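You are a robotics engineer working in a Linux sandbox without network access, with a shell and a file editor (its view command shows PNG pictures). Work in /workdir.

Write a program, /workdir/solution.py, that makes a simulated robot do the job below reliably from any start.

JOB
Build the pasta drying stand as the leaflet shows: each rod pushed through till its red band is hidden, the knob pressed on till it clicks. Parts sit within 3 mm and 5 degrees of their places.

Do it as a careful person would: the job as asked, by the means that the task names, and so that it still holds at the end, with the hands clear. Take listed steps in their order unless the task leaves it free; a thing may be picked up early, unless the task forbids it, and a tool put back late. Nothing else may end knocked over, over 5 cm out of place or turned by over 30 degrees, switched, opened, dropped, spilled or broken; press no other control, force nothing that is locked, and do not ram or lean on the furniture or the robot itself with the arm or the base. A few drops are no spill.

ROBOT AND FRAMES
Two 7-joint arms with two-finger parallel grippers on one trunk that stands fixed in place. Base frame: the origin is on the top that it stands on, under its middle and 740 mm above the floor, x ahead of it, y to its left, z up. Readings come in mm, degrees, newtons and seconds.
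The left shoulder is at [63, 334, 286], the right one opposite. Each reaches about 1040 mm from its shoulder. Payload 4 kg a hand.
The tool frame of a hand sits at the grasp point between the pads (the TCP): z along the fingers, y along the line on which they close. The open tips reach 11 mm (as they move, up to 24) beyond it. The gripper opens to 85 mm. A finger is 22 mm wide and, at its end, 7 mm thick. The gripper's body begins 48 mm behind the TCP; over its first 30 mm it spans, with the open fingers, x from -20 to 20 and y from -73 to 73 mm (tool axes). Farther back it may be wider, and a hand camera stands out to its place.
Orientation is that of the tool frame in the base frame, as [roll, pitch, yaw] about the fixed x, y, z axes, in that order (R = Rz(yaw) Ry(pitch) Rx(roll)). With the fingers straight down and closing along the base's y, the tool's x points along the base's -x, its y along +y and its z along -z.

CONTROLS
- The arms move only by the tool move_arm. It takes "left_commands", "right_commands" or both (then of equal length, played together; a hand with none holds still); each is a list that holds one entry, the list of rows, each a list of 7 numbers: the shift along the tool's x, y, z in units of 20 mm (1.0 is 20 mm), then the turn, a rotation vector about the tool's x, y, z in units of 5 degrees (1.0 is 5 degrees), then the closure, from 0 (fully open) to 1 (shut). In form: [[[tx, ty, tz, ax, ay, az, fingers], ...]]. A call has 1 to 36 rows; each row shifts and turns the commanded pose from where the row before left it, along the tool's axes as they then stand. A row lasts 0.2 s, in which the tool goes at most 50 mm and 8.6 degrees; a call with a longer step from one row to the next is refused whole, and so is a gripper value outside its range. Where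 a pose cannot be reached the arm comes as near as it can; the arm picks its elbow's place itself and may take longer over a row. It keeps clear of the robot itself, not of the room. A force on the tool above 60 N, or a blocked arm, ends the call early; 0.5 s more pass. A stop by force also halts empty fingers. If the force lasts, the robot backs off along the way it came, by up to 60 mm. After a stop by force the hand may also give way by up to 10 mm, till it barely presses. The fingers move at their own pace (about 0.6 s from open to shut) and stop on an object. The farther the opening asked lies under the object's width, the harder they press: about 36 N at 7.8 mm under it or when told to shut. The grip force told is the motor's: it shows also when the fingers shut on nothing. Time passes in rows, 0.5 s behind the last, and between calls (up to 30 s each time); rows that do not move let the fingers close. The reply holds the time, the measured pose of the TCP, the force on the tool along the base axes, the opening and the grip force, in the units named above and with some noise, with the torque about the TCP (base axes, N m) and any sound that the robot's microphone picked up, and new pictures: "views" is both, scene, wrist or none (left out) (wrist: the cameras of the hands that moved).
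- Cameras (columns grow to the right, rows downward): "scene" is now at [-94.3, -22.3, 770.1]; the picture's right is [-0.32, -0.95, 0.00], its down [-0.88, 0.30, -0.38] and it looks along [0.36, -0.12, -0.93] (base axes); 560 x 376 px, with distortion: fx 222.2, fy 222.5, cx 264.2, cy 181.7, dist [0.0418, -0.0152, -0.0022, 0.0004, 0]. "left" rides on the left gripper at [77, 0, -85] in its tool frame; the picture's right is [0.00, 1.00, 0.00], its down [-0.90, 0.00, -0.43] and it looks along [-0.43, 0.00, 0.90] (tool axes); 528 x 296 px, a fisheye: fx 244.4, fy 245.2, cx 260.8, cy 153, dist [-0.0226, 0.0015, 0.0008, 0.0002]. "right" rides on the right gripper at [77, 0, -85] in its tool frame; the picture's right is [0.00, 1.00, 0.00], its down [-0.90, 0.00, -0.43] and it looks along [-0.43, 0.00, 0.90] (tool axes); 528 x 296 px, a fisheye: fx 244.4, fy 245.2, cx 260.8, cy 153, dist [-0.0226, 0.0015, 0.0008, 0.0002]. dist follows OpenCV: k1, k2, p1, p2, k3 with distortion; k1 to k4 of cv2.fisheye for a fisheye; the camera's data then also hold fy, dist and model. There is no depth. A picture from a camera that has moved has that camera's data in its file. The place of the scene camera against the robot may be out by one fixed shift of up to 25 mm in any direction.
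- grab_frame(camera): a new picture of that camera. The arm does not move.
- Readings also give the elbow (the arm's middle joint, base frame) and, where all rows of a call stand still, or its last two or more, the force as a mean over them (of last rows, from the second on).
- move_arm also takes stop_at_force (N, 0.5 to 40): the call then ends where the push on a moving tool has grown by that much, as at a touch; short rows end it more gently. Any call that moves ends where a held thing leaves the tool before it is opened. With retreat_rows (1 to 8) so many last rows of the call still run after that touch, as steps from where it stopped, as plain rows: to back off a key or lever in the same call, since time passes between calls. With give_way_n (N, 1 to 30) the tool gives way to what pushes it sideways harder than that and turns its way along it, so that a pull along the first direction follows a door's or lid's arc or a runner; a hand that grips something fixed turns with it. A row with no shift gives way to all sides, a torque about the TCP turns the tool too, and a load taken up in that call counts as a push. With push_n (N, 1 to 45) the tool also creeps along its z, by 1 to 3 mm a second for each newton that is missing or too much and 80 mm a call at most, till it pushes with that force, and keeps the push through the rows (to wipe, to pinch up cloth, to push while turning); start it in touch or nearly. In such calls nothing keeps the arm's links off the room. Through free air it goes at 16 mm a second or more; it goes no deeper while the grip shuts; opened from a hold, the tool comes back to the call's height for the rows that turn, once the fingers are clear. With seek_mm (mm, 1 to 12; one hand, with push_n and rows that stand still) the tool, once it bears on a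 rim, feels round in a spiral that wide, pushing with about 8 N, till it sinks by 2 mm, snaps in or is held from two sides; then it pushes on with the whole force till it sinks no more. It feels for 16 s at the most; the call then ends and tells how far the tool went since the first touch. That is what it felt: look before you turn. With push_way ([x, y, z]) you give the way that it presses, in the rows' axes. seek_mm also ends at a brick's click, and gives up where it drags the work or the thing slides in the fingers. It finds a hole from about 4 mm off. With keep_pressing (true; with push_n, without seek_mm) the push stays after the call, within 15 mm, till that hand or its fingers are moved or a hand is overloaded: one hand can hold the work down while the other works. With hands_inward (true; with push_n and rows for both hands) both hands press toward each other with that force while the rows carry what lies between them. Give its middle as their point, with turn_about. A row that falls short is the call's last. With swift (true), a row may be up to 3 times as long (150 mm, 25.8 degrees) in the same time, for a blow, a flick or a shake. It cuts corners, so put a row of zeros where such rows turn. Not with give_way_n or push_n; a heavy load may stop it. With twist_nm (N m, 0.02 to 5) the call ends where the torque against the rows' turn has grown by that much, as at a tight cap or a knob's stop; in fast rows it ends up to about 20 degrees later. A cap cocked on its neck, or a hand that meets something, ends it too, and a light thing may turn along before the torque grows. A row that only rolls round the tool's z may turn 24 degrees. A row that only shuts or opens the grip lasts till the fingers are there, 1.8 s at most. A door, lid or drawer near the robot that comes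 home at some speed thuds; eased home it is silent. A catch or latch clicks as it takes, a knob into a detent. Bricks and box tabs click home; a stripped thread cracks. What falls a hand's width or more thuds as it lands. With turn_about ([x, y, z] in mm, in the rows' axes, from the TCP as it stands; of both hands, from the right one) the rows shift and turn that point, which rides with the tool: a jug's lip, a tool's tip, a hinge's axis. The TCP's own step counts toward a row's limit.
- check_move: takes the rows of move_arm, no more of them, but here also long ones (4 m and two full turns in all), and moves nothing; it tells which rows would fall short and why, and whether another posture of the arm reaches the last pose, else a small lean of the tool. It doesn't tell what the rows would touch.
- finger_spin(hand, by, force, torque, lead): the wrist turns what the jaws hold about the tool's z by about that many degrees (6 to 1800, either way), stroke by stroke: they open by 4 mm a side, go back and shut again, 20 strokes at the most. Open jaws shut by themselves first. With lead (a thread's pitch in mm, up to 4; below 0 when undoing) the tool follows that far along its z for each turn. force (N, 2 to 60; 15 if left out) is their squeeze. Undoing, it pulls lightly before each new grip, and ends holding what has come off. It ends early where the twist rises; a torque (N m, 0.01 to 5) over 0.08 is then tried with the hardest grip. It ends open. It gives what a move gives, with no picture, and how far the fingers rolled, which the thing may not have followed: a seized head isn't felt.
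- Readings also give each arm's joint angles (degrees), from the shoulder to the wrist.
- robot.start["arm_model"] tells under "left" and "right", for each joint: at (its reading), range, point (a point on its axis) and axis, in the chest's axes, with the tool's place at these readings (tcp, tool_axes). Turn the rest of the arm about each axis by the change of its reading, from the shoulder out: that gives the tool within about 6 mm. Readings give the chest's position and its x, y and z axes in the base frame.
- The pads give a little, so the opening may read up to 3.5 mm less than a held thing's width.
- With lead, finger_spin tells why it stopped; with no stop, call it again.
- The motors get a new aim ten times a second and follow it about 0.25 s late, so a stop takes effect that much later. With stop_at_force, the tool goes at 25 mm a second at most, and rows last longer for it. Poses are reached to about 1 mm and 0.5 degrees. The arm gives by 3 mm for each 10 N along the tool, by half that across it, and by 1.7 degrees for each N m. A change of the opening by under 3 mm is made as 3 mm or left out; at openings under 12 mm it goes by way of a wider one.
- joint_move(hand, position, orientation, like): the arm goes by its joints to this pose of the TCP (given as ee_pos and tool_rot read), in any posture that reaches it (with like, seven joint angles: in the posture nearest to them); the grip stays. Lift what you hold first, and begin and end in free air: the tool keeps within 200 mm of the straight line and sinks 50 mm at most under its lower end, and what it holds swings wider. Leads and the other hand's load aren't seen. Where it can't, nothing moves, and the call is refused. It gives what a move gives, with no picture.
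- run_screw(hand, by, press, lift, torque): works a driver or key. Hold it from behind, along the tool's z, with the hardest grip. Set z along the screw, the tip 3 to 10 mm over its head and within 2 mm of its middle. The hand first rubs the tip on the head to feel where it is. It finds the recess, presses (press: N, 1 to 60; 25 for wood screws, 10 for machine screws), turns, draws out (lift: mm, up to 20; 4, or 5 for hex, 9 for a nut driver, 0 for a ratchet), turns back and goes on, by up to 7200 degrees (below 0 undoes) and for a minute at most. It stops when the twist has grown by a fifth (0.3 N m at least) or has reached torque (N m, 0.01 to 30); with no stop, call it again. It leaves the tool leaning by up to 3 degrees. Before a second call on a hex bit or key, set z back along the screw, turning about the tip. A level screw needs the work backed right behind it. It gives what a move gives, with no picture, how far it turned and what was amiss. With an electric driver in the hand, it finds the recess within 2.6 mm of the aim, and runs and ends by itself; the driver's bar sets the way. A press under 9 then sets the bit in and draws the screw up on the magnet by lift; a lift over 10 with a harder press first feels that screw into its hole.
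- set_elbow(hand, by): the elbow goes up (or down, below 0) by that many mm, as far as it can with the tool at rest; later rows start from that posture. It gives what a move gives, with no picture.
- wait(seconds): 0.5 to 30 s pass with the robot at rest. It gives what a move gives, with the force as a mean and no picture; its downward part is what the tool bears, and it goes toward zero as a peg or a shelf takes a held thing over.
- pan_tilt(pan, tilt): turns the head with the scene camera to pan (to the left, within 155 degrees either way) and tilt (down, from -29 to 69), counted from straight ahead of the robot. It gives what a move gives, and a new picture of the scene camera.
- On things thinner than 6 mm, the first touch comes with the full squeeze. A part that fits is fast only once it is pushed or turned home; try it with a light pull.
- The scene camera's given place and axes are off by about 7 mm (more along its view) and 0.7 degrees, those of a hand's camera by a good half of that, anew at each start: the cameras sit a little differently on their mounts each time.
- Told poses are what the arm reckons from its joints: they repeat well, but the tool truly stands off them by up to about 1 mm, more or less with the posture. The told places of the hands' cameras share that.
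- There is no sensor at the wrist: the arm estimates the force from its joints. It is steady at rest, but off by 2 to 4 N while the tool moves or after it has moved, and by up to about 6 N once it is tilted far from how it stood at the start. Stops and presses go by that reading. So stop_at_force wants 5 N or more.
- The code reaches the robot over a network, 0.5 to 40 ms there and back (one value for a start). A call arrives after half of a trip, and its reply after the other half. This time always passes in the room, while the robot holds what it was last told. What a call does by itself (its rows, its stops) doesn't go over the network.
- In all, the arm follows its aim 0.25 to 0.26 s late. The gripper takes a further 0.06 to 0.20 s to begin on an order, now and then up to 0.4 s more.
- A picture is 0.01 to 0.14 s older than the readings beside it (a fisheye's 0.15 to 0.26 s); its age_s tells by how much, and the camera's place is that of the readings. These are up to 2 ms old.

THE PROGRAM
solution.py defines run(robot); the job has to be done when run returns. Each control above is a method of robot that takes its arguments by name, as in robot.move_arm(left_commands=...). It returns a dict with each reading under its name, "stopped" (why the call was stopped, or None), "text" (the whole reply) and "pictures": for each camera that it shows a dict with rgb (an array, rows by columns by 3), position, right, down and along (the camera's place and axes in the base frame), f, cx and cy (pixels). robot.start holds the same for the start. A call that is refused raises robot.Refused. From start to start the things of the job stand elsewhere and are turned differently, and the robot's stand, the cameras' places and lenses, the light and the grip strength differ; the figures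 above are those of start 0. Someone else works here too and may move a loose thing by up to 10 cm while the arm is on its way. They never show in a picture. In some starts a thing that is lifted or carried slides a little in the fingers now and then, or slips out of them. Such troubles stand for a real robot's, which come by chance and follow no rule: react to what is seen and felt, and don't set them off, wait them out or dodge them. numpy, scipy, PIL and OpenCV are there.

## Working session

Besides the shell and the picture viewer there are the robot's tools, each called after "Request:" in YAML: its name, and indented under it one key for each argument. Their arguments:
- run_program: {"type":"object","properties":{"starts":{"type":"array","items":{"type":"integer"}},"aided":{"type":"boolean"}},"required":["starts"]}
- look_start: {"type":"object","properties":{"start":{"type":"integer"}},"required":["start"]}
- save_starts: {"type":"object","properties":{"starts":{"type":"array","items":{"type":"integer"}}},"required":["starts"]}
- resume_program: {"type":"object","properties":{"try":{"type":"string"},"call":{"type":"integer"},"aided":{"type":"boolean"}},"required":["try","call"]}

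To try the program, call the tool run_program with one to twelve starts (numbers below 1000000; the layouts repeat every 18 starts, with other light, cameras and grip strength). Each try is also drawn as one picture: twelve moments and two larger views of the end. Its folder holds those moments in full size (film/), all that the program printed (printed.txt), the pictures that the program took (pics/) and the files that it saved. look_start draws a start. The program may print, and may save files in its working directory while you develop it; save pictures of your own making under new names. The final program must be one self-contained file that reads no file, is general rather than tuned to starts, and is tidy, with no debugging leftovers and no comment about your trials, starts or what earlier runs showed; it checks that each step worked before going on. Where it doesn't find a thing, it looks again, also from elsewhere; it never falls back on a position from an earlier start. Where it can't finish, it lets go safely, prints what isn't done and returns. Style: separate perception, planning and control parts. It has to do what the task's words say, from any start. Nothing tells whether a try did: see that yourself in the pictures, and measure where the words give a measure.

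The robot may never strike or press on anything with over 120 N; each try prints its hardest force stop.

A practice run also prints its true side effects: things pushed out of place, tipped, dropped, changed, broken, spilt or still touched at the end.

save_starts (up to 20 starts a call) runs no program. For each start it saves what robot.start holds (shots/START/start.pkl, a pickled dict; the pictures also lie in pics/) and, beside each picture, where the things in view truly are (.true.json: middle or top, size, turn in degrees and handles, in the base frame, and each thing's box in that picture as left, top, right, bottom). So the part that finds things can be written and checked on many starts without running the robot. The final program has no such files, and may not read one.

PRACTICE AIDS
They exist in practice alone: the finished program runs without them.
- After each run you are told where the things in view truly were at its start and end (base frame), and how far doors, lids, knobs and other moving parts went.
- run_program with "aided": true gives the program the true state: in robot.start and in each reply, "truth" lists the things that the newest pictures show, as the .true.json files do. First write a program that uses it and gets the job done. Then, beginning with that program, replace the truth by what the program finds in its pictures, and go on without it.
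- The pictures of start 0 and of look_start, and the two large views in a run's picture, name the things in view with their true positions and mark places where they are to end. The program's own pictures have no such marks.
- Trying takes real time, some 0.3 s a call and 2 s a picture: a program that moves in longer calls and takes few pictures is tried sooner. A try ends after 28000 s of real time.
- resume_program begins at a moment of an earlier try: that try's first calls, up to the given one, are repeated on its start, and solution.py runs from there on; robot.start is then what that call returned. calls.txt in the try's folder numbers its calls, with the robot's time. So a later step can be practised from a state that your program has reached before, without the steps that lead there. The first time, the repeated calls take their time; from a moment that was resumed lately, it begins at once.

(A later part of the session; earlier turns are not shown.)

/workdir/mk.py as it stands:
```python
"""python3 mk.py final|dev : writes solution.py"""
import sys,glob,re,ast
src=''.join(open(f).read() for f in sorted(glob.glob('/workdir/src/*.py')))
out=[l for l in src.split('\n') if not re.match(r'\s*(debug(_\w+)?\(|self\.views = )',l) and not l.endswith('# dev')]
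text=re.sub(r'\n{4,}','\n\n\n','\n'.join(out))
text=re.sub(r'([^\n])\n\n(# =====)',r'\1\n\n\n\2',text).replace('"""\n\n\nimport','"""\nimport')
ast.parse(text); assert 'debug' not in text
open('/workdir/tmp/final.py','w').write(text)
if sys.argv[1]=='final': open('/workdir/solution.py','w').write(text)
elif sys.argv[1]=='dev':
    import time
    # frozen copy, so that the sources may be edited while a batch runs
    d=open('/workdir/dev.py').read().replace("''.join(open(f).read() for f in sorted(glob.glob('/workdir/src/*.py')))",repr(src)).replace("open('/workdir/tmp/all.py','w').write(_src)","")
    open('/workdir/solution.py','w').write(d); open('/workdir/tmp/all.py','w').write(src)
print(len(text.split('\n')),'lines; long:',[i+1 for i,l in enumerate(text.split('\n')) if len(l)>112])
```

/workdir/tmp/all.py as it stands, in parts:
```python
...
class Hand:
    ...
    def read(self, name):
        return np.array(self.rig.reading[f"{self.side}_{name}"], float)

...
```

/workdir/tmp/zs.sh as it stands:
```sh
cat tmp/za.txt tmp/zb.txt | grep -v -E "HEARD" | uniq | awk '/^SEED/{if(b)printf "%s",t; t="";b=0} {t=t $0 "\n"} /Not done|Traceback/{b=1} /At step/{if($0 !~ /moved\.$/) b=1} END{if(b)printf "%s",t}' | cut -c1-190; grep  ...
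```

```bash
cd /workdir && cat src/h_job.py
```

```text
# =============================================================================
# Control: moving and looking
# =============================================================================

KIT = {LowerBar: 1, UpperBar: 1, Post: 1, Rod: 9, Knob: 1}
CREEP = 1.8             # a rod that is so far off centre is shifted back


class Observer:
    """Moves the hands through free air and keeps track of the parts."""

    def __init__(self, robot):
        self.rig = Rig(robot)
        self.hands = self.left, self.right = self.rig.hands
        self.world = World(self.hands)

    def route(self, hand, tools):
        """The hand's space, and its route to the first tool pose or None."""
        space = self.world.space(hand)
        posture = space.posture_for(tools, hand.joints)
        return space, None if posture is None else space.path(hand.joints, posture)

    def try_to_go(self, hand, *tools, rest=0):
        """Takes a hand through free air to the first pose, ready to slide through the others."""
        other = self.rig.other(hand)
        goal = self.world.space(hand, alone=True).posture_for(tools, hand.joints)
        if goal is None:
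            return False
        stops = [goal, *(hand.chain.follow(goal, tool) for tool in tools[1:])]
        needed = np.vstack([arm_spheres(hand.chain, q, OPEN) for q in stops if q is not None])
        if not other.busy and sphere_gap(other.spheres(), needed) < 25:
            self.park(other, needed)
        space, route = self.route(hand, tools)
        if not other.busy and (route is None or len(route) > 3):
            self.park(other, np.vstack([needed, hand.spheres()]))
            space, route = self.route(hand, tools)
        if route:
            hand.travel(space, route, tools, rest)
        return bool(route)

    def go(self, hand, *tools, rest=0):
        if not self.try_to_go(hand, *tools, rest=rest):
            raise Trouble(f"the {hand.side} arm has no free path to {tools[0][:3, 3].round()}")

    def get_ready(self, hand, *tools):
        """After a change of aim: goes to the first pose unless the arm can slide through the others."""
        if not self.world.space(hand).can_follow(hand.joints, tools[1:]):
            debug("not ready", hand.side)
            self.go(hand, *tools, rest=2)

    def park(self, hand, needed):
        """Takes an empty hand aside, clear of these spheres, which the other arm needs."""
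        space = self.world.space(hand)
        options = [(tool, q) for tool in parking_poses(hand)
                   if (q := space.posture_for([tool], hand.joints)) is not None and space.gap(q)[0] > 30]
        options.sort(key=lambda option: -min(sphere_gap(arm_spheres(hand.chain, option[1], OPEN), needed), 45))
        for tool, q in options[:3]:
            if np.linalg.norm(hand.pose[:3, 3] - tool[:3, 3]) < 40:
                return
            if route := space.path(hand.joints, q):
                hand.travel(space, route, [tool])
                return

    def look(self, hand, tools, keenness=2.0):
        """A picture from the handiest of these tool poses, or None if none can be reached."""
        for tool in rank_viewpoints(self.world, hand, tools, keenness):
            if self.try_to_go(hand, tool, rest=2):
                return hand.picture()
        return None

    def look_from_two_sides(self, hand, point, elevations, distances):
        """Pictures of a point, about a right angle apart, by the hand that helps this one."""
        views, azimuths = [], azimuth_of(hand.pose[:3, 2]) + np.arange(-120, 121, 15)
        for _ in range(2):
            view = self.look(self.rig.other(hand), viewpoints(point, azimuths, elevations, distances), 1.0)
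            if view is None:
                break
            views.append(view)
            debug(" view", view.eye - point)
            azimuths = azimuths[np.abs(np.abs(wrap(azimuths - azimuth_of(view.eye - point))) - 90) < 40]
        if not views:
            raise Trouble(f"the other hand cannot get a look at the {hand.part.name}")
        return views

    def overview(self):
        """Pictures of the whole table."""
        views = []
        for hand, places in zip(self.hands, SURVEY):
            hand.set_opening(OPEN, 0)
            views += [self.look(hand, viewpoints_like(*place), 150.0) for place in places]
        return [view for view in views if view]

    def closer_views(self):
        """Yields pairs of nearer pictures, strip by strip of the table."""
        for y in (-150, -420, 120, -690, 390):
            hand = self.left if y > 0 else self.right
            views = [self.look(hand, viewpoints_like((x + 90, y + aside, 330), (x, y, 0), azimuth), 60.0)
                     for x, aside, azimuth in ((110, 60, 180), (370, -60, 0))]
            yield [view for view in views if view]

    def missing(self):
        return [kind for kind, count in KIT.items() if len(self.world.all_of(kind)) < count]

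    def note_loose_parts(self, views):
        world = self.world
        wanted = {kind: count - sum(type(part) is kind for part in world.built) for kind, count in KIT.items()}
        found = find_parts(views, world.ground, [kind for kind in KIT if wanted[kind]])
        found.sort(key=lambda part: -part.rating)
        world.loose = [part for kind in KIT for part in [p for p in found if type(p) is kind][:wanted[kind]]]
        debug("found", [(p.name[:5], *p.centre.round().astype(int).tolist(), round(float(p.rating), 2)) for p in world.loose])

    def find_loose_parts(self, views):
        """Notes the parts in these views, and adds more views while some are missing."""
        self.note_loose_parts(views)
        closer = self.closer_views()
        while self.missing() and (more := next(closer, None)) is not None:
            views += more
            self.note_loose_parts(views)

    def survey(self):
        """The first look: at the table, the cameras' mounts and the parts."""
        world, views = self.world, self.overview()
        calibrate(views)
        ground = Ground(views)
        ground.find_fixtures(views, [])
        world.ground = ground
        self.find_loose_parts(views)
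        ground.find_fixtures(views, world.loose)

    def search(self):
        """Looks for all parts anew."""
        world = self.world
        if len(world.built) == 1:
            world.loose.append(world.built.pop())
        views = self.overview()
        if world.built:
            self.locate_stand(views)
        self.find_loose_parts(views)

    def locate_stand(self, views):
        """Finds the crossed foot bars, near their last place or anywhere; the rest of the stand follows."""
        world = self.world
        lower = world.the(LowerBar)
        feet = find_feet(views, world.ground, world.built)
        if feet is None:
            views += next(self.closer_views())
            feet = find_feet(views, world.ground, world.built)
        if feet is None:
            raise Trouble("the stand cannot be found")
        debug("feet", d6(inverse(lower.pose) @ feet.pose), feet.rating)
        world.move_stand(lower, feet.pose)
        if np.linalg.norm(feet.pose[:3, 3] - world.site) > 25:
            world.site = feet.pose[:3, 3] * [1, 1, 0]


# =============================================================================
# Control: taking and setting down
# =============================================================================

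class Handler(Observer):
    """Takes loose parts and sets them down."""

    def check_place(self, part, view):
        """Measures a loose part anew, where it is thought to lie."""
        seen = copy.copy(part)
        fit = Fit({seen: resting_slack(part) * [1, 1, 0.25, 0.3, 0.3, 1]}, [view], 9.0)
        debug("check", part.name, seen.centre - part.centre, sup(fit, seen))
        if not recognised(fit, seen):
            raise Trouble(f"the {part.name} is not where it was")
        part.pose = seen.pose

    def take(self, hand, grip):
        """Picks a part up."""
        part = grip.part
        debug("take", part.name, hand.side, part.centre.round(), grip.cost, grip.opening, self.rig.reading["time"])
        self.world.tried.append(grip.tool)
        hand.set_opening(OPEN, 0)
        self.go(hand, *picking(grip.tool), rest=2)
        tool, centre = grip.tool, part.centre
        self.check_place(part, hand.picture())
        # A ball fits the fingers any way round.
        tool = hand.origin = shifted(tool, part.centre - centre) if isinstance(part, Knob) else grip.tool
        self.get_ready(hand, *picking(tool))
        hand.set_opening(grip.opening, 0)
        if hand.slide(backed(tool, 14 + part.width), speed=80, rest=1) or not hand.feel_to(tool, 7):
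            hand.slide(backed(tool, HOVER))
            raise Trouble(f"the fingers met something at the {part.name}")
        hand.squeeze(part)
        if not hand.holds(part):
            debug("  opening", hand.opening)
            hand.set_opening(grip.opening)
            hand.slide(backed(tool, HOVER))
            raise Trouble(f"the fingers missed the {part.name}")
        part.pose, part.carrier, hand.part = inverse(tool) @ part.pose, hand.side, part
        if hand.slide(shifted(tool, 12 * Z), speed=40) or hand.slide(*picking(tool)[2:], speed=100, rest=2):
            raise Trouble(f"the {part.name} did not come along")
        self.check_hold(hand)

    def check_hold(self, hand):
        """Measures how a part lies in the hand that carries it.  Returns the picture."""
        part, view = hand.part, hand.picture()
        if not hand.holds(part):
            raise Trouble(f"the {part.name} has slipped out of the fingers")
        if isinstance(part, Knob):      # its ball hides the neck from this camera
            return view
        rated = []
        for reach in (6.0, 14.0):
            seen = copy.copy(part)
            fit = Fit({seen: np.multiply(held_slack(part), reach / 6)}, [view], reach)
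            debug(" hold", d6(seen.pose @ inverse(part.pose)), sup(fit, seen), hand.opening)
            self.views = [view]
            rated.append((fit.share(seen) + fit.share(seen, *marks_of(seen)) - 0.02 * reach, seen))
            if rated[-1][0] > 0.8:
                break
        rating, seen = max(rated, key=lambda item: item[0])
        if rating < 0.25:
            raise Trouble(f"the {part.name} has slipped in the fingers")
        part.pose = seen.pose
        return view

    def let_go(self, hand, opening, retreat=60.0):
        part, tool = hand.part, hand.pose
        hand.set_opening(opening, 3)
        if part:
            part.pose, part.carrier = tool @ part.pose, None
        hand.part, hand.steadying = None, False
        hand.slide(backed(hand.aim, retreat), speed=100, rest=2)

    def lower_onto_table(self, hand, tool, opening):
        if hand.feel_to(shifted(tool, 6 * Z), 7):
            hand.slide(shifted(tool, -1 * Z), speed=12, stop_at_force=7)
        if hand.pose[2, 3] - tool[2, 3] > 7:
            hand.slide(shifted(tool, LIFT * Z), speed=80)
            raise Trouble(f"something lies where the {hand.part.name} is to go")
        self.let_go(hand, opening, HOVER)

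    def set_down(self, hand, grip, place):
        """Lays the carried part on the table and measures where it lies."""
        part = hand.part
        self.go(hand, *placing(grip.tool_for(place)), rest=2)
        self.check_hold(hand)
        tool = grip.tool_for(place) if isinstance(part, Knob) else place @ inverse(part.pose)
        self.get_ready(hand, *placing(tool))
        opening = fingers_fit(self.world, hand, grip, tool, [part]) or min(grip.openings)
        self.lower_onto_table(hand, tool, opening)
        part.pose = place
        self.check_place(part, hand.picture())

    def move(self, part):
        """Moves a part to where it is handy.  Returns whether there was a way."""
        plan = plan_aside(self.world, part)
        if plan:
            debug("aside", part.name, apply(plan[2], part.middle))
            self.take(*plan[:2])
            self.set_down(*plan)
        return bool(plan)

    def put_aside(self, part):
        """Moves a part; where it is hemmed in, one of its neighbours goes first."""
        if not (self.move(part) or any(map(self.move, neighbours(self.world, part))) and self.move(part)):
            raise Trouble(f"there is no way to move the {part.name}")

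    def put_back(self, hand):
        """Returns the carried part to where it was taken, or else to any free place."""
        part, lying = hand.part, copy.copy(hand.part)
        lying.pose = hand.origin @ part.pose
        spare = (place @ inverse(part.pose) for place in itertools.islice(spare_places(self.world, lying), 20))
        if not isinstance(part, Rod):
            hand.slide(shifted(hand.aim, 40 * Z), speed=60)
        for tool in itertools.chain([hand.origin], spare):
            if self.try_to_go(hand, *placing(tool)):
                hand.slide(shifted(tool, 40 * Z), speed=60)
                self.lower_and_let_go(hand, tool)
                return
        raise Trouble(f"there is no way to put the {part.name} down")

    def lower_and_let_go(self, hand, tool):
        """Lowers the carried part to this tool pose, or till it bears on something."""
        hand.feel_to(tool, 7, speed=20)
        self.let_go(hand, hand.part.width + 12, HOVER)

    def note_losses(self):
        for hand in self.hands:
            hand.play([], 3 if hand.part else 0)
            if hand.part and not hand.holds(hand.part):
                debug("LOST", hand.part.name, hand.pose[:3, 3])
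                self.world.loose.remove(hand.part)
                hand.part = None

    def free_hands(self):
        """Lets go of everything, carefully."""
        for _ in range(3):
            self.note_losses()
            try:
                for hand in self.hands:
                    if hand.part:
                        self.put_back(hand)
            except Trouble as trouble:
                print(f"While putting a part back: {trouble}.")
        for hand in self.hands:
            if hand.part:
                spheres = spheres_along(hand.part.capsules_at(hand.pose @ hand.part.pose))
                self.lower_and_let_go(hand, shifted(hand.aim, -(spheres[:, 2] - spheres[:, 3]).min() * Z))
        if self.left.steadying:
            self.release_post()

    def release_post(self):
        self.let_go(self.left, HOLD_OPENING, 55)
        self.world.settle_stand()

    def pick_for_stand(self, kind):
        """Takes a part of this kind, after moving it if it lies badly.  Returns the plan."""
        world = self.world
        parts = world.loose_ones(kind)
        plan = plan_assembly(world, parts)
        if plan is None:
            self.put_aside(parts[len(world.tried) % len(parts)])
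            plan = plan_assembly(world, parts)
        if plan is None:
            raise Trouble(f"no hand can take the {kind.name} to the stand")
        self.take(*plan[:2])
        return plan


# =============================================================================
< truncated lines 328-461 >
... lie loose in their holes and creep when the stand is jolted, so it goes gently.
        """
        world, hand = self.world, self.left
        post = world.the(Post)
        path = choose_hold(world, hand, hole, turn)
        debug("steady", turn, path[1][:3, 3], azimuth_of(-path[3][:3, 2]), path[3][2, 2])
        hand.set_opening(HOLD_OPENING, 0)
        self.go(hand, *path, rest=2)
        hold = inverse(path[1]) @ post.pose
        self.measure_post([hand.picture()], [4, 4, 0.5, 0.2, 0.2, 5], 7.0)
        tool = post.pose @ inverse(hold)
        self.get_ready(hand, backed(tool, 55), tool)
        if hand.slide(backed(tool, 25), speed=80) or not hand.feel_to(tool, 6):
            hand.slide(backed(tool, 55))
            raise Trouble("the fingers met something at the post")
        hand.squeeze_gently(post)
        hand.steadying = True
        if not hand.holds(post):
            raise Trouble("the fingers missed the post")
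        hold, turn = inverse(hand.pose) @ post.pose, np.clip(turn_needed(world, hole), turn - 6, turn + 6)
        drift = np.clip((world.site - post.centre) * [0.5, 0.5, 0], -1, 1)
        shares = np.sin(np.linspace(0, np.pi / 2, 2 + int(min(abs(turn) / 0.8, 32)))[1:]) ** 2
        stopped = hand.play([shifted(turned(tool, share * turn * Z, post.centre), share * drift)
                             for share in shares], rest=2)
        world.move_stand(post, hand.pose @ hold)
        if stopped:
            raise Trouble("the stand does not turn")
        self.measure_post([hand.picture()], [2, 2, 1, 0.5, 0.5, 4], 4.0)

    def steady_post(self, hole):
        """Turns the stand, in stages, till this hole faces the right hand, and holds it there."""
        for _ in range(5):
            self.turn_stand(hole, np.clip(turn_needed(self.world, hole), -32, 32))
            if abs(turn_needed(self.world, hole)) < 7:
                return
            self.release_post()
        raise Trouble("the stand does not turn")

    def rod_pose(self, hole, distance, rise=0.0):
        """The tool pose that has the carried rod so far out of its place in the hole."""
        seat = self.world.the(Post).pose @ hole
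        outward = entry_side(seat, entry_azimuth(self.world))
        return threaded(seat[:3, 3] + distance * outward + rise * Z, outward, self.right.part.pose)

    def rod_way(self, hole):
        """The tool's poses: before the hole and above it, level with it, through it, and away."""
        return [self.rod_pose(hole, *place) for place in ((215, 42), (200, 0), (-8, 0), (0, 80))]

    def measure_rod(self, views, reach):
        """Measures the carried rod together with the post."""
        world, rod = self.world, self.right.part
        post = world.the(Post)
        seen, before = copy.copy(post), rod.pose
        fit = Fit({seen: [1.5, 1.5, 1, 0.4, 0.4, 1], rod: held_slack(rod)}, views, reach,
                  among=[seen, rod, *world.built[3:]])
        debug(" rod", d6(rod.pose @ inverse(before)), sup(fit, rod), "|", sup(fit, seen))
        world.move_stand(post, seen.pose)
        return fit.share(rod) > 0.45

    def thread_rod(self, hole):
        """Brings the carried rod's tip through the hole."""
        hand, rod = self.right, self.right.part
        for attempt in range(3):
            if attempt:
                hand.slide(self.rod_way(hole)[0], speed=100, rest=2)
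            views = [self.check_hold(hand), self.left.picture()]
            try_pivots(rod, views[1:], np.arange(-24, 24.1, 0.75))
            seen = self.measure_rod(views, 5.0)
            if seen:
                self.get_ready(hand, *self.rod_way(hole))
            for distance in (200, 177):
                if seen:
                    hand.slide(self.rod_pose(hole, distance), speed=60, rest=2)
                    views.append(self.left.picture())
                    seen = self.measure_rod(views, 3.0)
            self.views = views
            if not seen:
                continue
            hand.slide(self.rod_pose(hole, 174), speed=20)
            if not (hand.slide(self.rod_pose(hole, 158), speed=8, stop_at_force=6)
                    or hand.slide(self.rod_pose(hole, 90), speed=25, stop_at_force=9, rest=2)):
                self.world.the(Post).filled += 1
                if self.measure_rod([hand.picture(), self.left.picture()], 4.0):
                    return
                self.world.the(Post).filled -= 1
            hand.slide(self.rod_pose(hole, 200), speed=25)
        raise Trouble("the rod does not go into its hole")

    def hide_band(self, seat, outward, home):
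        """Pushes the rod till its band peeps out of the far side, and draws it back by as much.

        home is the tool pose that is thought to centre the rod; returns the true one.
        """
        hand = self.right
        for _ in range(3):
            for overshoot in (6, 13, 20):
                hand.feel_to(shifted(home, -overshoot * outward), 12, rest=2)
                red = band_showing(self.left.picture(), seat, -outward)
                debug(" peep", red, (hand.pose[:3, 3] - home[:3, 3]) @ outward, hand.force)
                if red is None or red > 3:
                    break
            if red and red > 3:
                home = shifted(home, ((hand.pose[:3, 3] - home[:3, 3]) @ outward + red - Rod.SLIVER) * outward)
            hand.settle_at(home, outward)
            red = band_showing(self.left.picture(), seat, -outward)
            debug(" sliver", red)
            if red is None or 0.35 < red < 2.1:
                break
        return home

    def centre_rod(self, hole):
        """Pushes the rod on till its band is hidden, and lets go of it."""
        world, hand, rod = self.world, self.right, self.right.part
        seat = world.the(Post).pose @ hole
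        outward, home = entry_side(seat, entry_azimuth(world)), self.rod_pose(hole, 0)
        world.add(rod)
        for attempt in range(3):
            if attempt:
                hand.slide(backed(home, 25), speed=80)
                hand.feel_to(home, 6)
                hand.squeeze(rod)
            home = self.hide_band(seat[:3, 3], outward, home)
            self.let_go(hand, 30, 80)
            red = band_showing(self.left.picture(), seat[:3, 3], -outward)
            debug(" band", red)
            if red is None or red < 2.7:
                return

    def add_rod(self):
        world = self.world
        hole = Post.holes[len(world.built) - 3]
        self.clear_site()
        self.steady_post(hole)
        if world.tried or plan_assembly(world, world.loose_ones(Rod)) is None:
            self.release_post()     # the left arm may be in the way
        self.pick_for_stand(Rod)
        self.go(self.right, *self.rod_way(hole), rest=2)
        if not self.left.steadying:
            self.steady_post(hole)
        self.thread_rod(hole)
        self.centre_rod(hole)
        self.release_post()

    def measure_rods(self, views):
        """Measures the rods of the stand.  Returns how far each is off centre, or NaN if it is unseen."""
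        world = self.world
        rods = world.all_of(Rod)
        fit = Fit(dict.fromkeys(rods, SEATED), views, 6.0, among=world.built[2:])
        self.views = views
        debug("rods", rod_offsets(rods), [sup(fit, rod) for rod in rods])
        return np.where([fit.support[rod][TIP, 1] > 2 for rod in rods], rod_offsets(rods), np.nan)

    def shift_rod(self, rod, distance):
        """Takes a rod of the stand by an end and slides it along its z."""
        plan = plan_carry(self.world, self.hands, rod_end_grips(rod))
        if plan is None:
            raise Trouble("no hand can get at a rod that is off centre")
        hand, grip, _ = plan
        tool, axis = grip.tool, rod.pose[:3, 2]
        debug("shift", hand.side, rod.centre, distance, grip.cost, grip.opening, tool[:3, 2])
        self.world.tried.append(tool)
        hand.set_opening(grip.opening, 0)
        self.go(hand, *picking(tool))
        if not hand.slide(backed(tool, 28), speed=80, rest=1) and hand.feel_to(tool, 6, rest=2):
            hand.squeeze_gently(rod)
            if hand.holds(rod):
                hand.settle_at(shifted(hand.pose, distance * axis), axis)
            hand.set_opening(grip.opening)
        hand.slide(backed(hand.aim, HOVER), speed=80)

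    def true_rods(self):
        """Checks from above that each rod is still centred, and shifts those that have crept."""
        world, views = self.world, []
        for elevation in (80, 68, 80, 68, 80):
            world.settle_stand()
            for hand in self.hands:
                hand.set_opening(OPEN, 0)
                views += filter(None, [self.look(hand, views_of_fan(world, hand, elevation), 1.0)])
            offsets = self.measure_rods(views) if views else np.full(len(Post.holes), np.nan)
            if (np.abs(offsets) < CREEP).all():
                self.centred = True
                return
            for rod, offset in zip(world.all_of(Rod), offsets):
                if abs(offset) >= CREEP:
                    self.shift_rod(rod, -offset)
                    views = []
        raise Trouble("the rods cannot all be seen to be centred")

    def press(self, hand, tool):
        """Presses down from this tool pose, a little more each time.  Returns whether it clicked."""
        clicks, idle = self.rig.clicks, hand.force[2]
        for depth in range(2, 26, 2):
            stopped = hand.slide(shifted(tool, -depth * Z), speed=8, stop_at_force=30, rest=2)
            debug("  press", depth, hand.force[2] - idle, hand.pose[2, 3] - tool[2, 3])
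            if self.rig.clicks > clicks or stopped or hand.force[2] - idle > 38:
                break
            if tool[2, 3] - hand.pose[2, 3] > 9:
                break
        hand.slide(shifted(hand.aim, (hand.pose[2, 3] - hand.aim[2, 3]) * Z), speed=25, rest=1)
        return self.rig.clicks > clicks

    def fit_knob(self):
        world = self.world
        post, knob = world.the(Post), world.the(Knob)
        hand, _, place = self.pick_for_stand(Knob)

        def seat():
            return frame(apply(post.pose, KNOB_ON_POST[:3, 3]), Z, (hand.pose @ knob.pose)[:3, 0])

        space = world.space(hand, without=[knob, post], alone=True)
        ways = (placing(place @ pose(axes=rotation(turn * Z)) @ inverse(knob.pose))
                for turn in sorted(range(-180, 180, 15), key=abs))
        if not any(space.hand_gap(way).min() > 0 and self.try_to_go(hand, *way, rest=2) for way in ways):
            raise Trouble("the knob cannot be brought to the post as it is held")
        for _ in range(3):
            hand.slide(shifted(seat() @ inverse(knob.pose), 34 * Z), speed=40, rest=2)
            views = [self.check_hold(hand),
                     *self.look_from_two_sides(hand, place[:3, 3] - 5 * Z, (15, 28), (170, 200))]
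            try_pivots(knob, views[1:], np.arange(-36, 37, 3))
            tool = self.line_up(hand, views, {post: [3, 3, 1, 0.2, 0.2, 0.5]}, seat, Post.PIN + 5)
            hand.slide(shifted(tool, 6 * Z), speed=8, stop_at_force=8, rest=2)
            debug(" on pin", hand.pose[2, 3] - tool[2, 3], hand.force)
            if hand.pose[2, 3] - tool[2, 3] < 9.5:
                self.clicked = self.press(hand, hand.aim)
                self.let_go(hand, 60, 70)
                world.add(knob)
                world.settle_stand()
                self.centred = False
                return
        hand.slide(shifted(hand.aim, 40 * Z), speed=40)
        raise Trouble("the knob does not go onto its pin")

    def click_knob(self):
        """Presses on the knob's top with shut fingers; in a grip it may slide before it clicks."""
        top = self.world.the(Knob).centre + (Knob.RADIUS + finger_reach(0)) * Z
        for hand, turn in itertools.product(self.hands, (0, 90, -90, 180)):
            tool = frame(top, -Z, heading(azimuth_of(top - hand.chain.shoulder) + turn))
            if self.try_to_go(hand, shifted(tool, 45 * Z), tool):
                hand.set_opening(0, 4)
                hand.slide(shifted(tool, 12 * Z), speed=60)
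                hand.slide(shifted(tool, -2 * Z), speed=8, stop_at_force=6)
                self.clicked = self.press(hand, hand.aim)
                hand.slide(shifted(tool, 45 * Z), speed=60)
                break
        if not self.clicked:
            raise Trouble("the knob does not click")

    def next_step(self, attempts):
        """The step that is due, or None.  The knob doesn't wait for rods that will not be centred."""
        count = len(self.world.built)
        steps = [self.lay_lower_bar, self.lay_upper_bar, self.raise_post, *[self.add_rod] * len(Post.holes)]
        if count < len(steps):
            return steps[count]
        if count > len(steps) and not self.clicked:
            return self.click_knob
        if not self.centred and attempts[count, self.true_rods] < 2:
            return self.true_rods
        return self.fit_knob if count == len(steps) else None

    def build(self):
        """Does the steps in their order.  After a trouble it lets go, looks again and goes on."""
        world, attempts, informed = self.world, collections.Counter(), False
        while True:
            try:
                if not informed:
                    attempts[len(world.built), self.search] += 1
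                    self.survey() if world.site is None else self.search()
                    informed = True
                count, step = len(world.built), self.next_step(attempts)
                if step is None:
                    return
                attempts[count, step] += 1
                step()
                debug_step(self)
                world.tried = world.tried if len(world.built) == count else []
            except (Trouble, ValueError) as trouble:
                print(f"At step {len(world.built) + 1}: {trouble}.")
                debug_trouble(self)
                informed = False
                self.free_hands()
                if attempts[len(world.built), self.search] >= 12:
                    return

    def finish(self):
        """Takes the hands away and tells what isn't done."""
        world, faults = self.world, []
        self.free_hands()
        for hand in self.hands:
            with contextlib.suppress(Trouble):
                self.park(hand, spheres_along(world.capsules()))
        for kind, count in KIT.items():
            lacking = count - sum(type(part) is kind for part in world.built)
            if lacking:
                faults.append(f"{kind.name}: {lacking} of {count} not fitted")
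        if not self.centred:
            faults.append("the rods were not all seen to be centred")
        if not self.clicked:
            faults.append("the knob has not clicked")
        print("Not done: " + "; ".join(faults) + "." if faults else "The stand is built.")


def run(robot):
    builder = Builder(robot)
    try:
        builder.build()
    finally:
        builder.finish()
```

```bash
cd /workdir && nproc && (OMP_NUM_THREADS=1 python3 fuzz.py 69 55 58 78 79 80 81 > tmp/za.txt 2>&1 &) ; cd /workdir && OMP_NUM_THREADS=1 timeout 560 python3 fuzz.py 59 10 14 47 82 83 84 > tmp/zb.txt 2>&1; bash tmp/zs.sh
```

```text
2
SEED 69
  layout 0 [('lower', 312, -25), ('upper', 327, -245), ('knob', 412, -153), ('rod', 182, -23), ('rod', 279, -66)]
   site [ 378. -108.    0.]
   aside knob [ 456. -354.   17.]
   aside rod [120.   6.   6.]
At step 8: the right arm has no free path to [132. 115. 115.].
  moved rod [98. 36.  6.]
At step 8: moved.
At step 9: the right arm has no free path to [132. 115. 115.].
The stand is built.
  time 926 calls 455 pics 188 swings 11 cpu 66
SEED 59
  layout 14 [('upper', 217, -151), ('lower', 282, 266), ('knob', 200, -332), ('rod', 170, -730), ('rod', 159, -19), ('rod', 405, -333)]
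   site [279. -90.   0.]
   aside rod [252.  90.   6.]
   aside upper foot bar [ 228. -270.   15.]
  moved rod [ 280. -374.    6.]
At step 7: moved.
At step 13: the left arm has no free path to [ 200. -332.  116.].
The stand is built.
  time 843 calls 399 pics 178 swings 16 cpu 46
SEED 10
  layout 13 [('upper', 261, -42), ('lower', 284, 199), ('knob', 353, 478), ('rod', 282, -456), ('rod', 213, -530)]
   site [327.  -9.   0.]
   aside upper foot bar [168. 102.  15.]
  moved post [305. 343.  19.]
At step 3: moved.
At step 4: the left arm has no free path to [284. -27. 236.].
  moved knob [295. 497.  17.]
At step 13: moved.
The stand is built.
  time 758 calls 369 pics 172 swings 13 cpu 110
SEED 82
  layout 12 [('upper', 242, -90), ('lower', 112, -255), ('knob', 180, -161), ('rod', 394, -710), ('rod', 105, -722)]
   site [ 279. -189.    0.]
   aside knob [180.  54.  17.]
At step 3: the other hand cannot get a look at the post.
  moved knob [216.  47.  17.]
At step 13: moved.
The stand is built.
  time 811 calls 387 pics 170 swings 9 cpu 50
tmp/za.txt:7
tmp/zb.txt:7
tmp/za.txt:0
tmp/zb.txt:0
```

```bash
cd /workdir && sed -n 326,465p src/h_job.py
```

```text
# =============================================================================
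# Control: the steps of the job
# =============================================================================

class Builder(Handler):
    """Each step takes the stand further, or raises Trouble."""

    def __init__(self, robot):
        super().__init__(robot)
        self.clicked = False    # whether the knob has clicked home
        self.centred = False    # whether all rods were seen to be centred

    def clear_site(self):
        """Moves the parts that are in the stand's way, or that would be out of reach later."""
        world = self.world
        for part in world.loose:
            if isinstance(part, (Rod, Knob)) and gap_to_site(world, part) < keep_off(part) - 8:
                self.put_aside(part)
        for part in world.loose:
            if isinstance(part, Knob) and not handy(world, part, part.pose):
                self.move(part)
            elif isinstance(part, Rod) and world.built and plan_assembly(world, [part]) is None:
                self.move(part)

    def lay_lower_bar(self):
        world = self.world
        bar = world.the(LowerBar)
        if world.site is None:
            world.site = choose_site(world)
            debug("site", world.site)
        self.clear_site()
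        if not lower_bar_places(world, bar):
            self.put_aside(world.the(UpperBar))
        if not any(far < 12 and turn < 6 for far, turn in
                   (separation(bar.pose, place) for place in lower_bar_places(world, bar))):
            self.set_down(*self.pick_for_stand(LowerBar))
        world.add(bar)

    def lay_upper_bar(self):
        world = self.world
        lower, bar = world.the(LowerBar), world.the(UpperBar)
        hand, _, place = self.pick_for_stand(UpperBar)
        on_lower = inverse(lower.pose) @ place

        def measure():
            """The tool pose that has the bar in its place."""
            fit = Fit({bar: GRIPPED, lower: FLAT}, [hand.picture()], 6.0)
            debug(" upper", d6(inverse(lower.pose @ on_lower) @ hand.pose @ bar.pose), sup(fit, bar), sup(fit, lower))
            if not recognised(fit, bar) or fit.share(lower) < 0.3:
                raise Trouble("the foot bars are not where they were")
            return lower.pose @ on_lower @ inverse(bar.pose)

        self.go(hand, *placing(place @ inverse(bar.pose)), rest=2)
        for _ in range(3):
            for height in (24, 19):
                tool = measure()
                hand.slide(shifted(tool, height * Z), speed=40, rest=2)
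            hand.slide(shifted(tool, -Z), speed=10, stop_at_force=8, rest=2)
            try:
                far, turn = separation(measure() @ bar.pose, hand.pose @ bar.pose)
            except Trouble:
                far = turn = np.inf
            if far < 3 and turn < 3:
                self.let_go(hand, 70, 70)
                bar.pose = lower.pose @ on_lower
                world.add(bar)
                return
            hand.slide(shifted(hand.aim, 50 * Z), speed=40, rest=2)
        raise Trouble("the upper foot bar does not go into its notch")

    def line_up(self, hand, views, slack, seat, height):
        """Holds the carried part at this height over its seat.  Returns the tool pose at the seat.

        slack names the parts to be measured, and seat() gives the pose that the part is to take.
        """
        part = hand.part
        for reach in (8.0, 3.0):
            before = part.pose
            fit = Fit({part: held_slack(part), **slack}, views, reach, among=[part, *self.world.built[2:]])
            debug(" line", d6(part.pose @ inverse(before)), d6(inverse(seat()) @ hand.pose @ part.pose), [sup(fit, p) for p in fit.parts])
            if min(fit.share(each) for each in fit.parts) < 0.25:
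                raise Trouble(f"the {part.name} and its place cannot be made out")
            tool = seat() @ inverse(part.pose)
            self.get_ready(hand, *placing(tool))
            space = self.world.space(hand, without=[part, *slack])
            debug("  gap", space.hand_gap(tool))
            if space.hand_gap(tool)[0] < -3 or hand.slide(shifted(tool, height * Z), speed=40, rest=2):
                raise Trouble(f"the {part.name} cannot be brought to its place as it is held")
            if reach > 3:
                views = [*views, self.rig.other(hand).picture()]
        self.views = views
        return tool

    def raise_post(self):
        world = self.world
        lower, upper, post = world.the(LowerBar), world.the(UpperBar), world.the(Post)
        hand, _, place = self.pick_for_stand(Post)
        on_upper = inverse(upper.pose) @ place
        self.go(hand, *placing(place @ inverse(post.pose)), rest=2)
        for _ in range(3):
            views = [self.check_hold(hand),
                     *self.look_from_two_sides(hand, place[:3, 3] + 45 * Z, (35, 45), (200, 230))]
            tool = self.line_up(hand, views, {lower: FLAT, upper: FLAT}, lambda: upper.pose @ on_upper,
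                                Post.TENON + 5)
            hand.slide(shifted(tool, -3 * Z), speed=10, stop_at_force=12, rest=2)
            debug(" seated", hand.pose[2, 3] - tool[2, 3], hand.force)
            if hand.pose[2, 3] - tool[2, 3] < 3.5:
                self.let_go(hand, 62, 70)
                post.pose = upper.pose @ on_upper
                world.add(post)
                world.settle_stand()
                self.measure_post([each.picture() for each in self.hands], [3, 3, 0.5, 0.3, 0.3, 4], 5.0)
                return
            hand.slide(shifted(tool, LIFT * Z), speed=30, rest=2)
        raise Trouble("the post does not go into its mortise")

    def measure_post(self, views, slack, reach):
        """Measures the post of the stand; the other parts are taken to follow it.

        Edges in the background can lead a wide search astray, so a narrow one is made as well.
        """
        world = self.world
        post = world.the(Post)
        fits = [Fit({copy.copy(post): slack}, views, each, among=world.built[3:]) for each in (reach, 2.8)]
        fit = max(fits, key=lambda fit: fit.share(*fit.parts))
        seen, = fit.parts
        debug(" post", seen.centre - post.centre, d6(seen.pose @ inverse(post.pose))[3:], sup(fit, seen))
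        if fit.share(seen, RIM) < 0.35 or fit.share(seen, HOLLOW) < 0.35:
            raise Trouble("the post does not stand where it should")
        world.move_stand(post, seen.pose)

    def turn_stand(self, hole, turn):
        """The left hand takes the post above a hole, turns the stand and keeps hold of it.

        The rods lie loose in their holes and creep when the stand is jolted, so it goes gently.
        """
        world, hand = self.world, self.left
        post = world.the(Post)
        path = choose_hold(world, hand, hole, turn)
```

```bash
cd /workdir && cp -r src src_v4 && python3 mk.py final && python3 -c "
import ast;ast.parse(open('solution.py').read())" && grep -n -i -E "open\(|pickle|import |truth|start [0-9]|run [0-9]" solution.py | head -30; python3 -m pyflakes solution.py 2>/dev/null | head
```

```text
2768 lines; long: []
13:import collections
14:import contextlib
15:import copy
16:import functools
17:import itertools
19:import cv2
20:import numpy as np
21:from scipy import linalg, ndimage
22:from scipy.spatial.transform import Rotation
```

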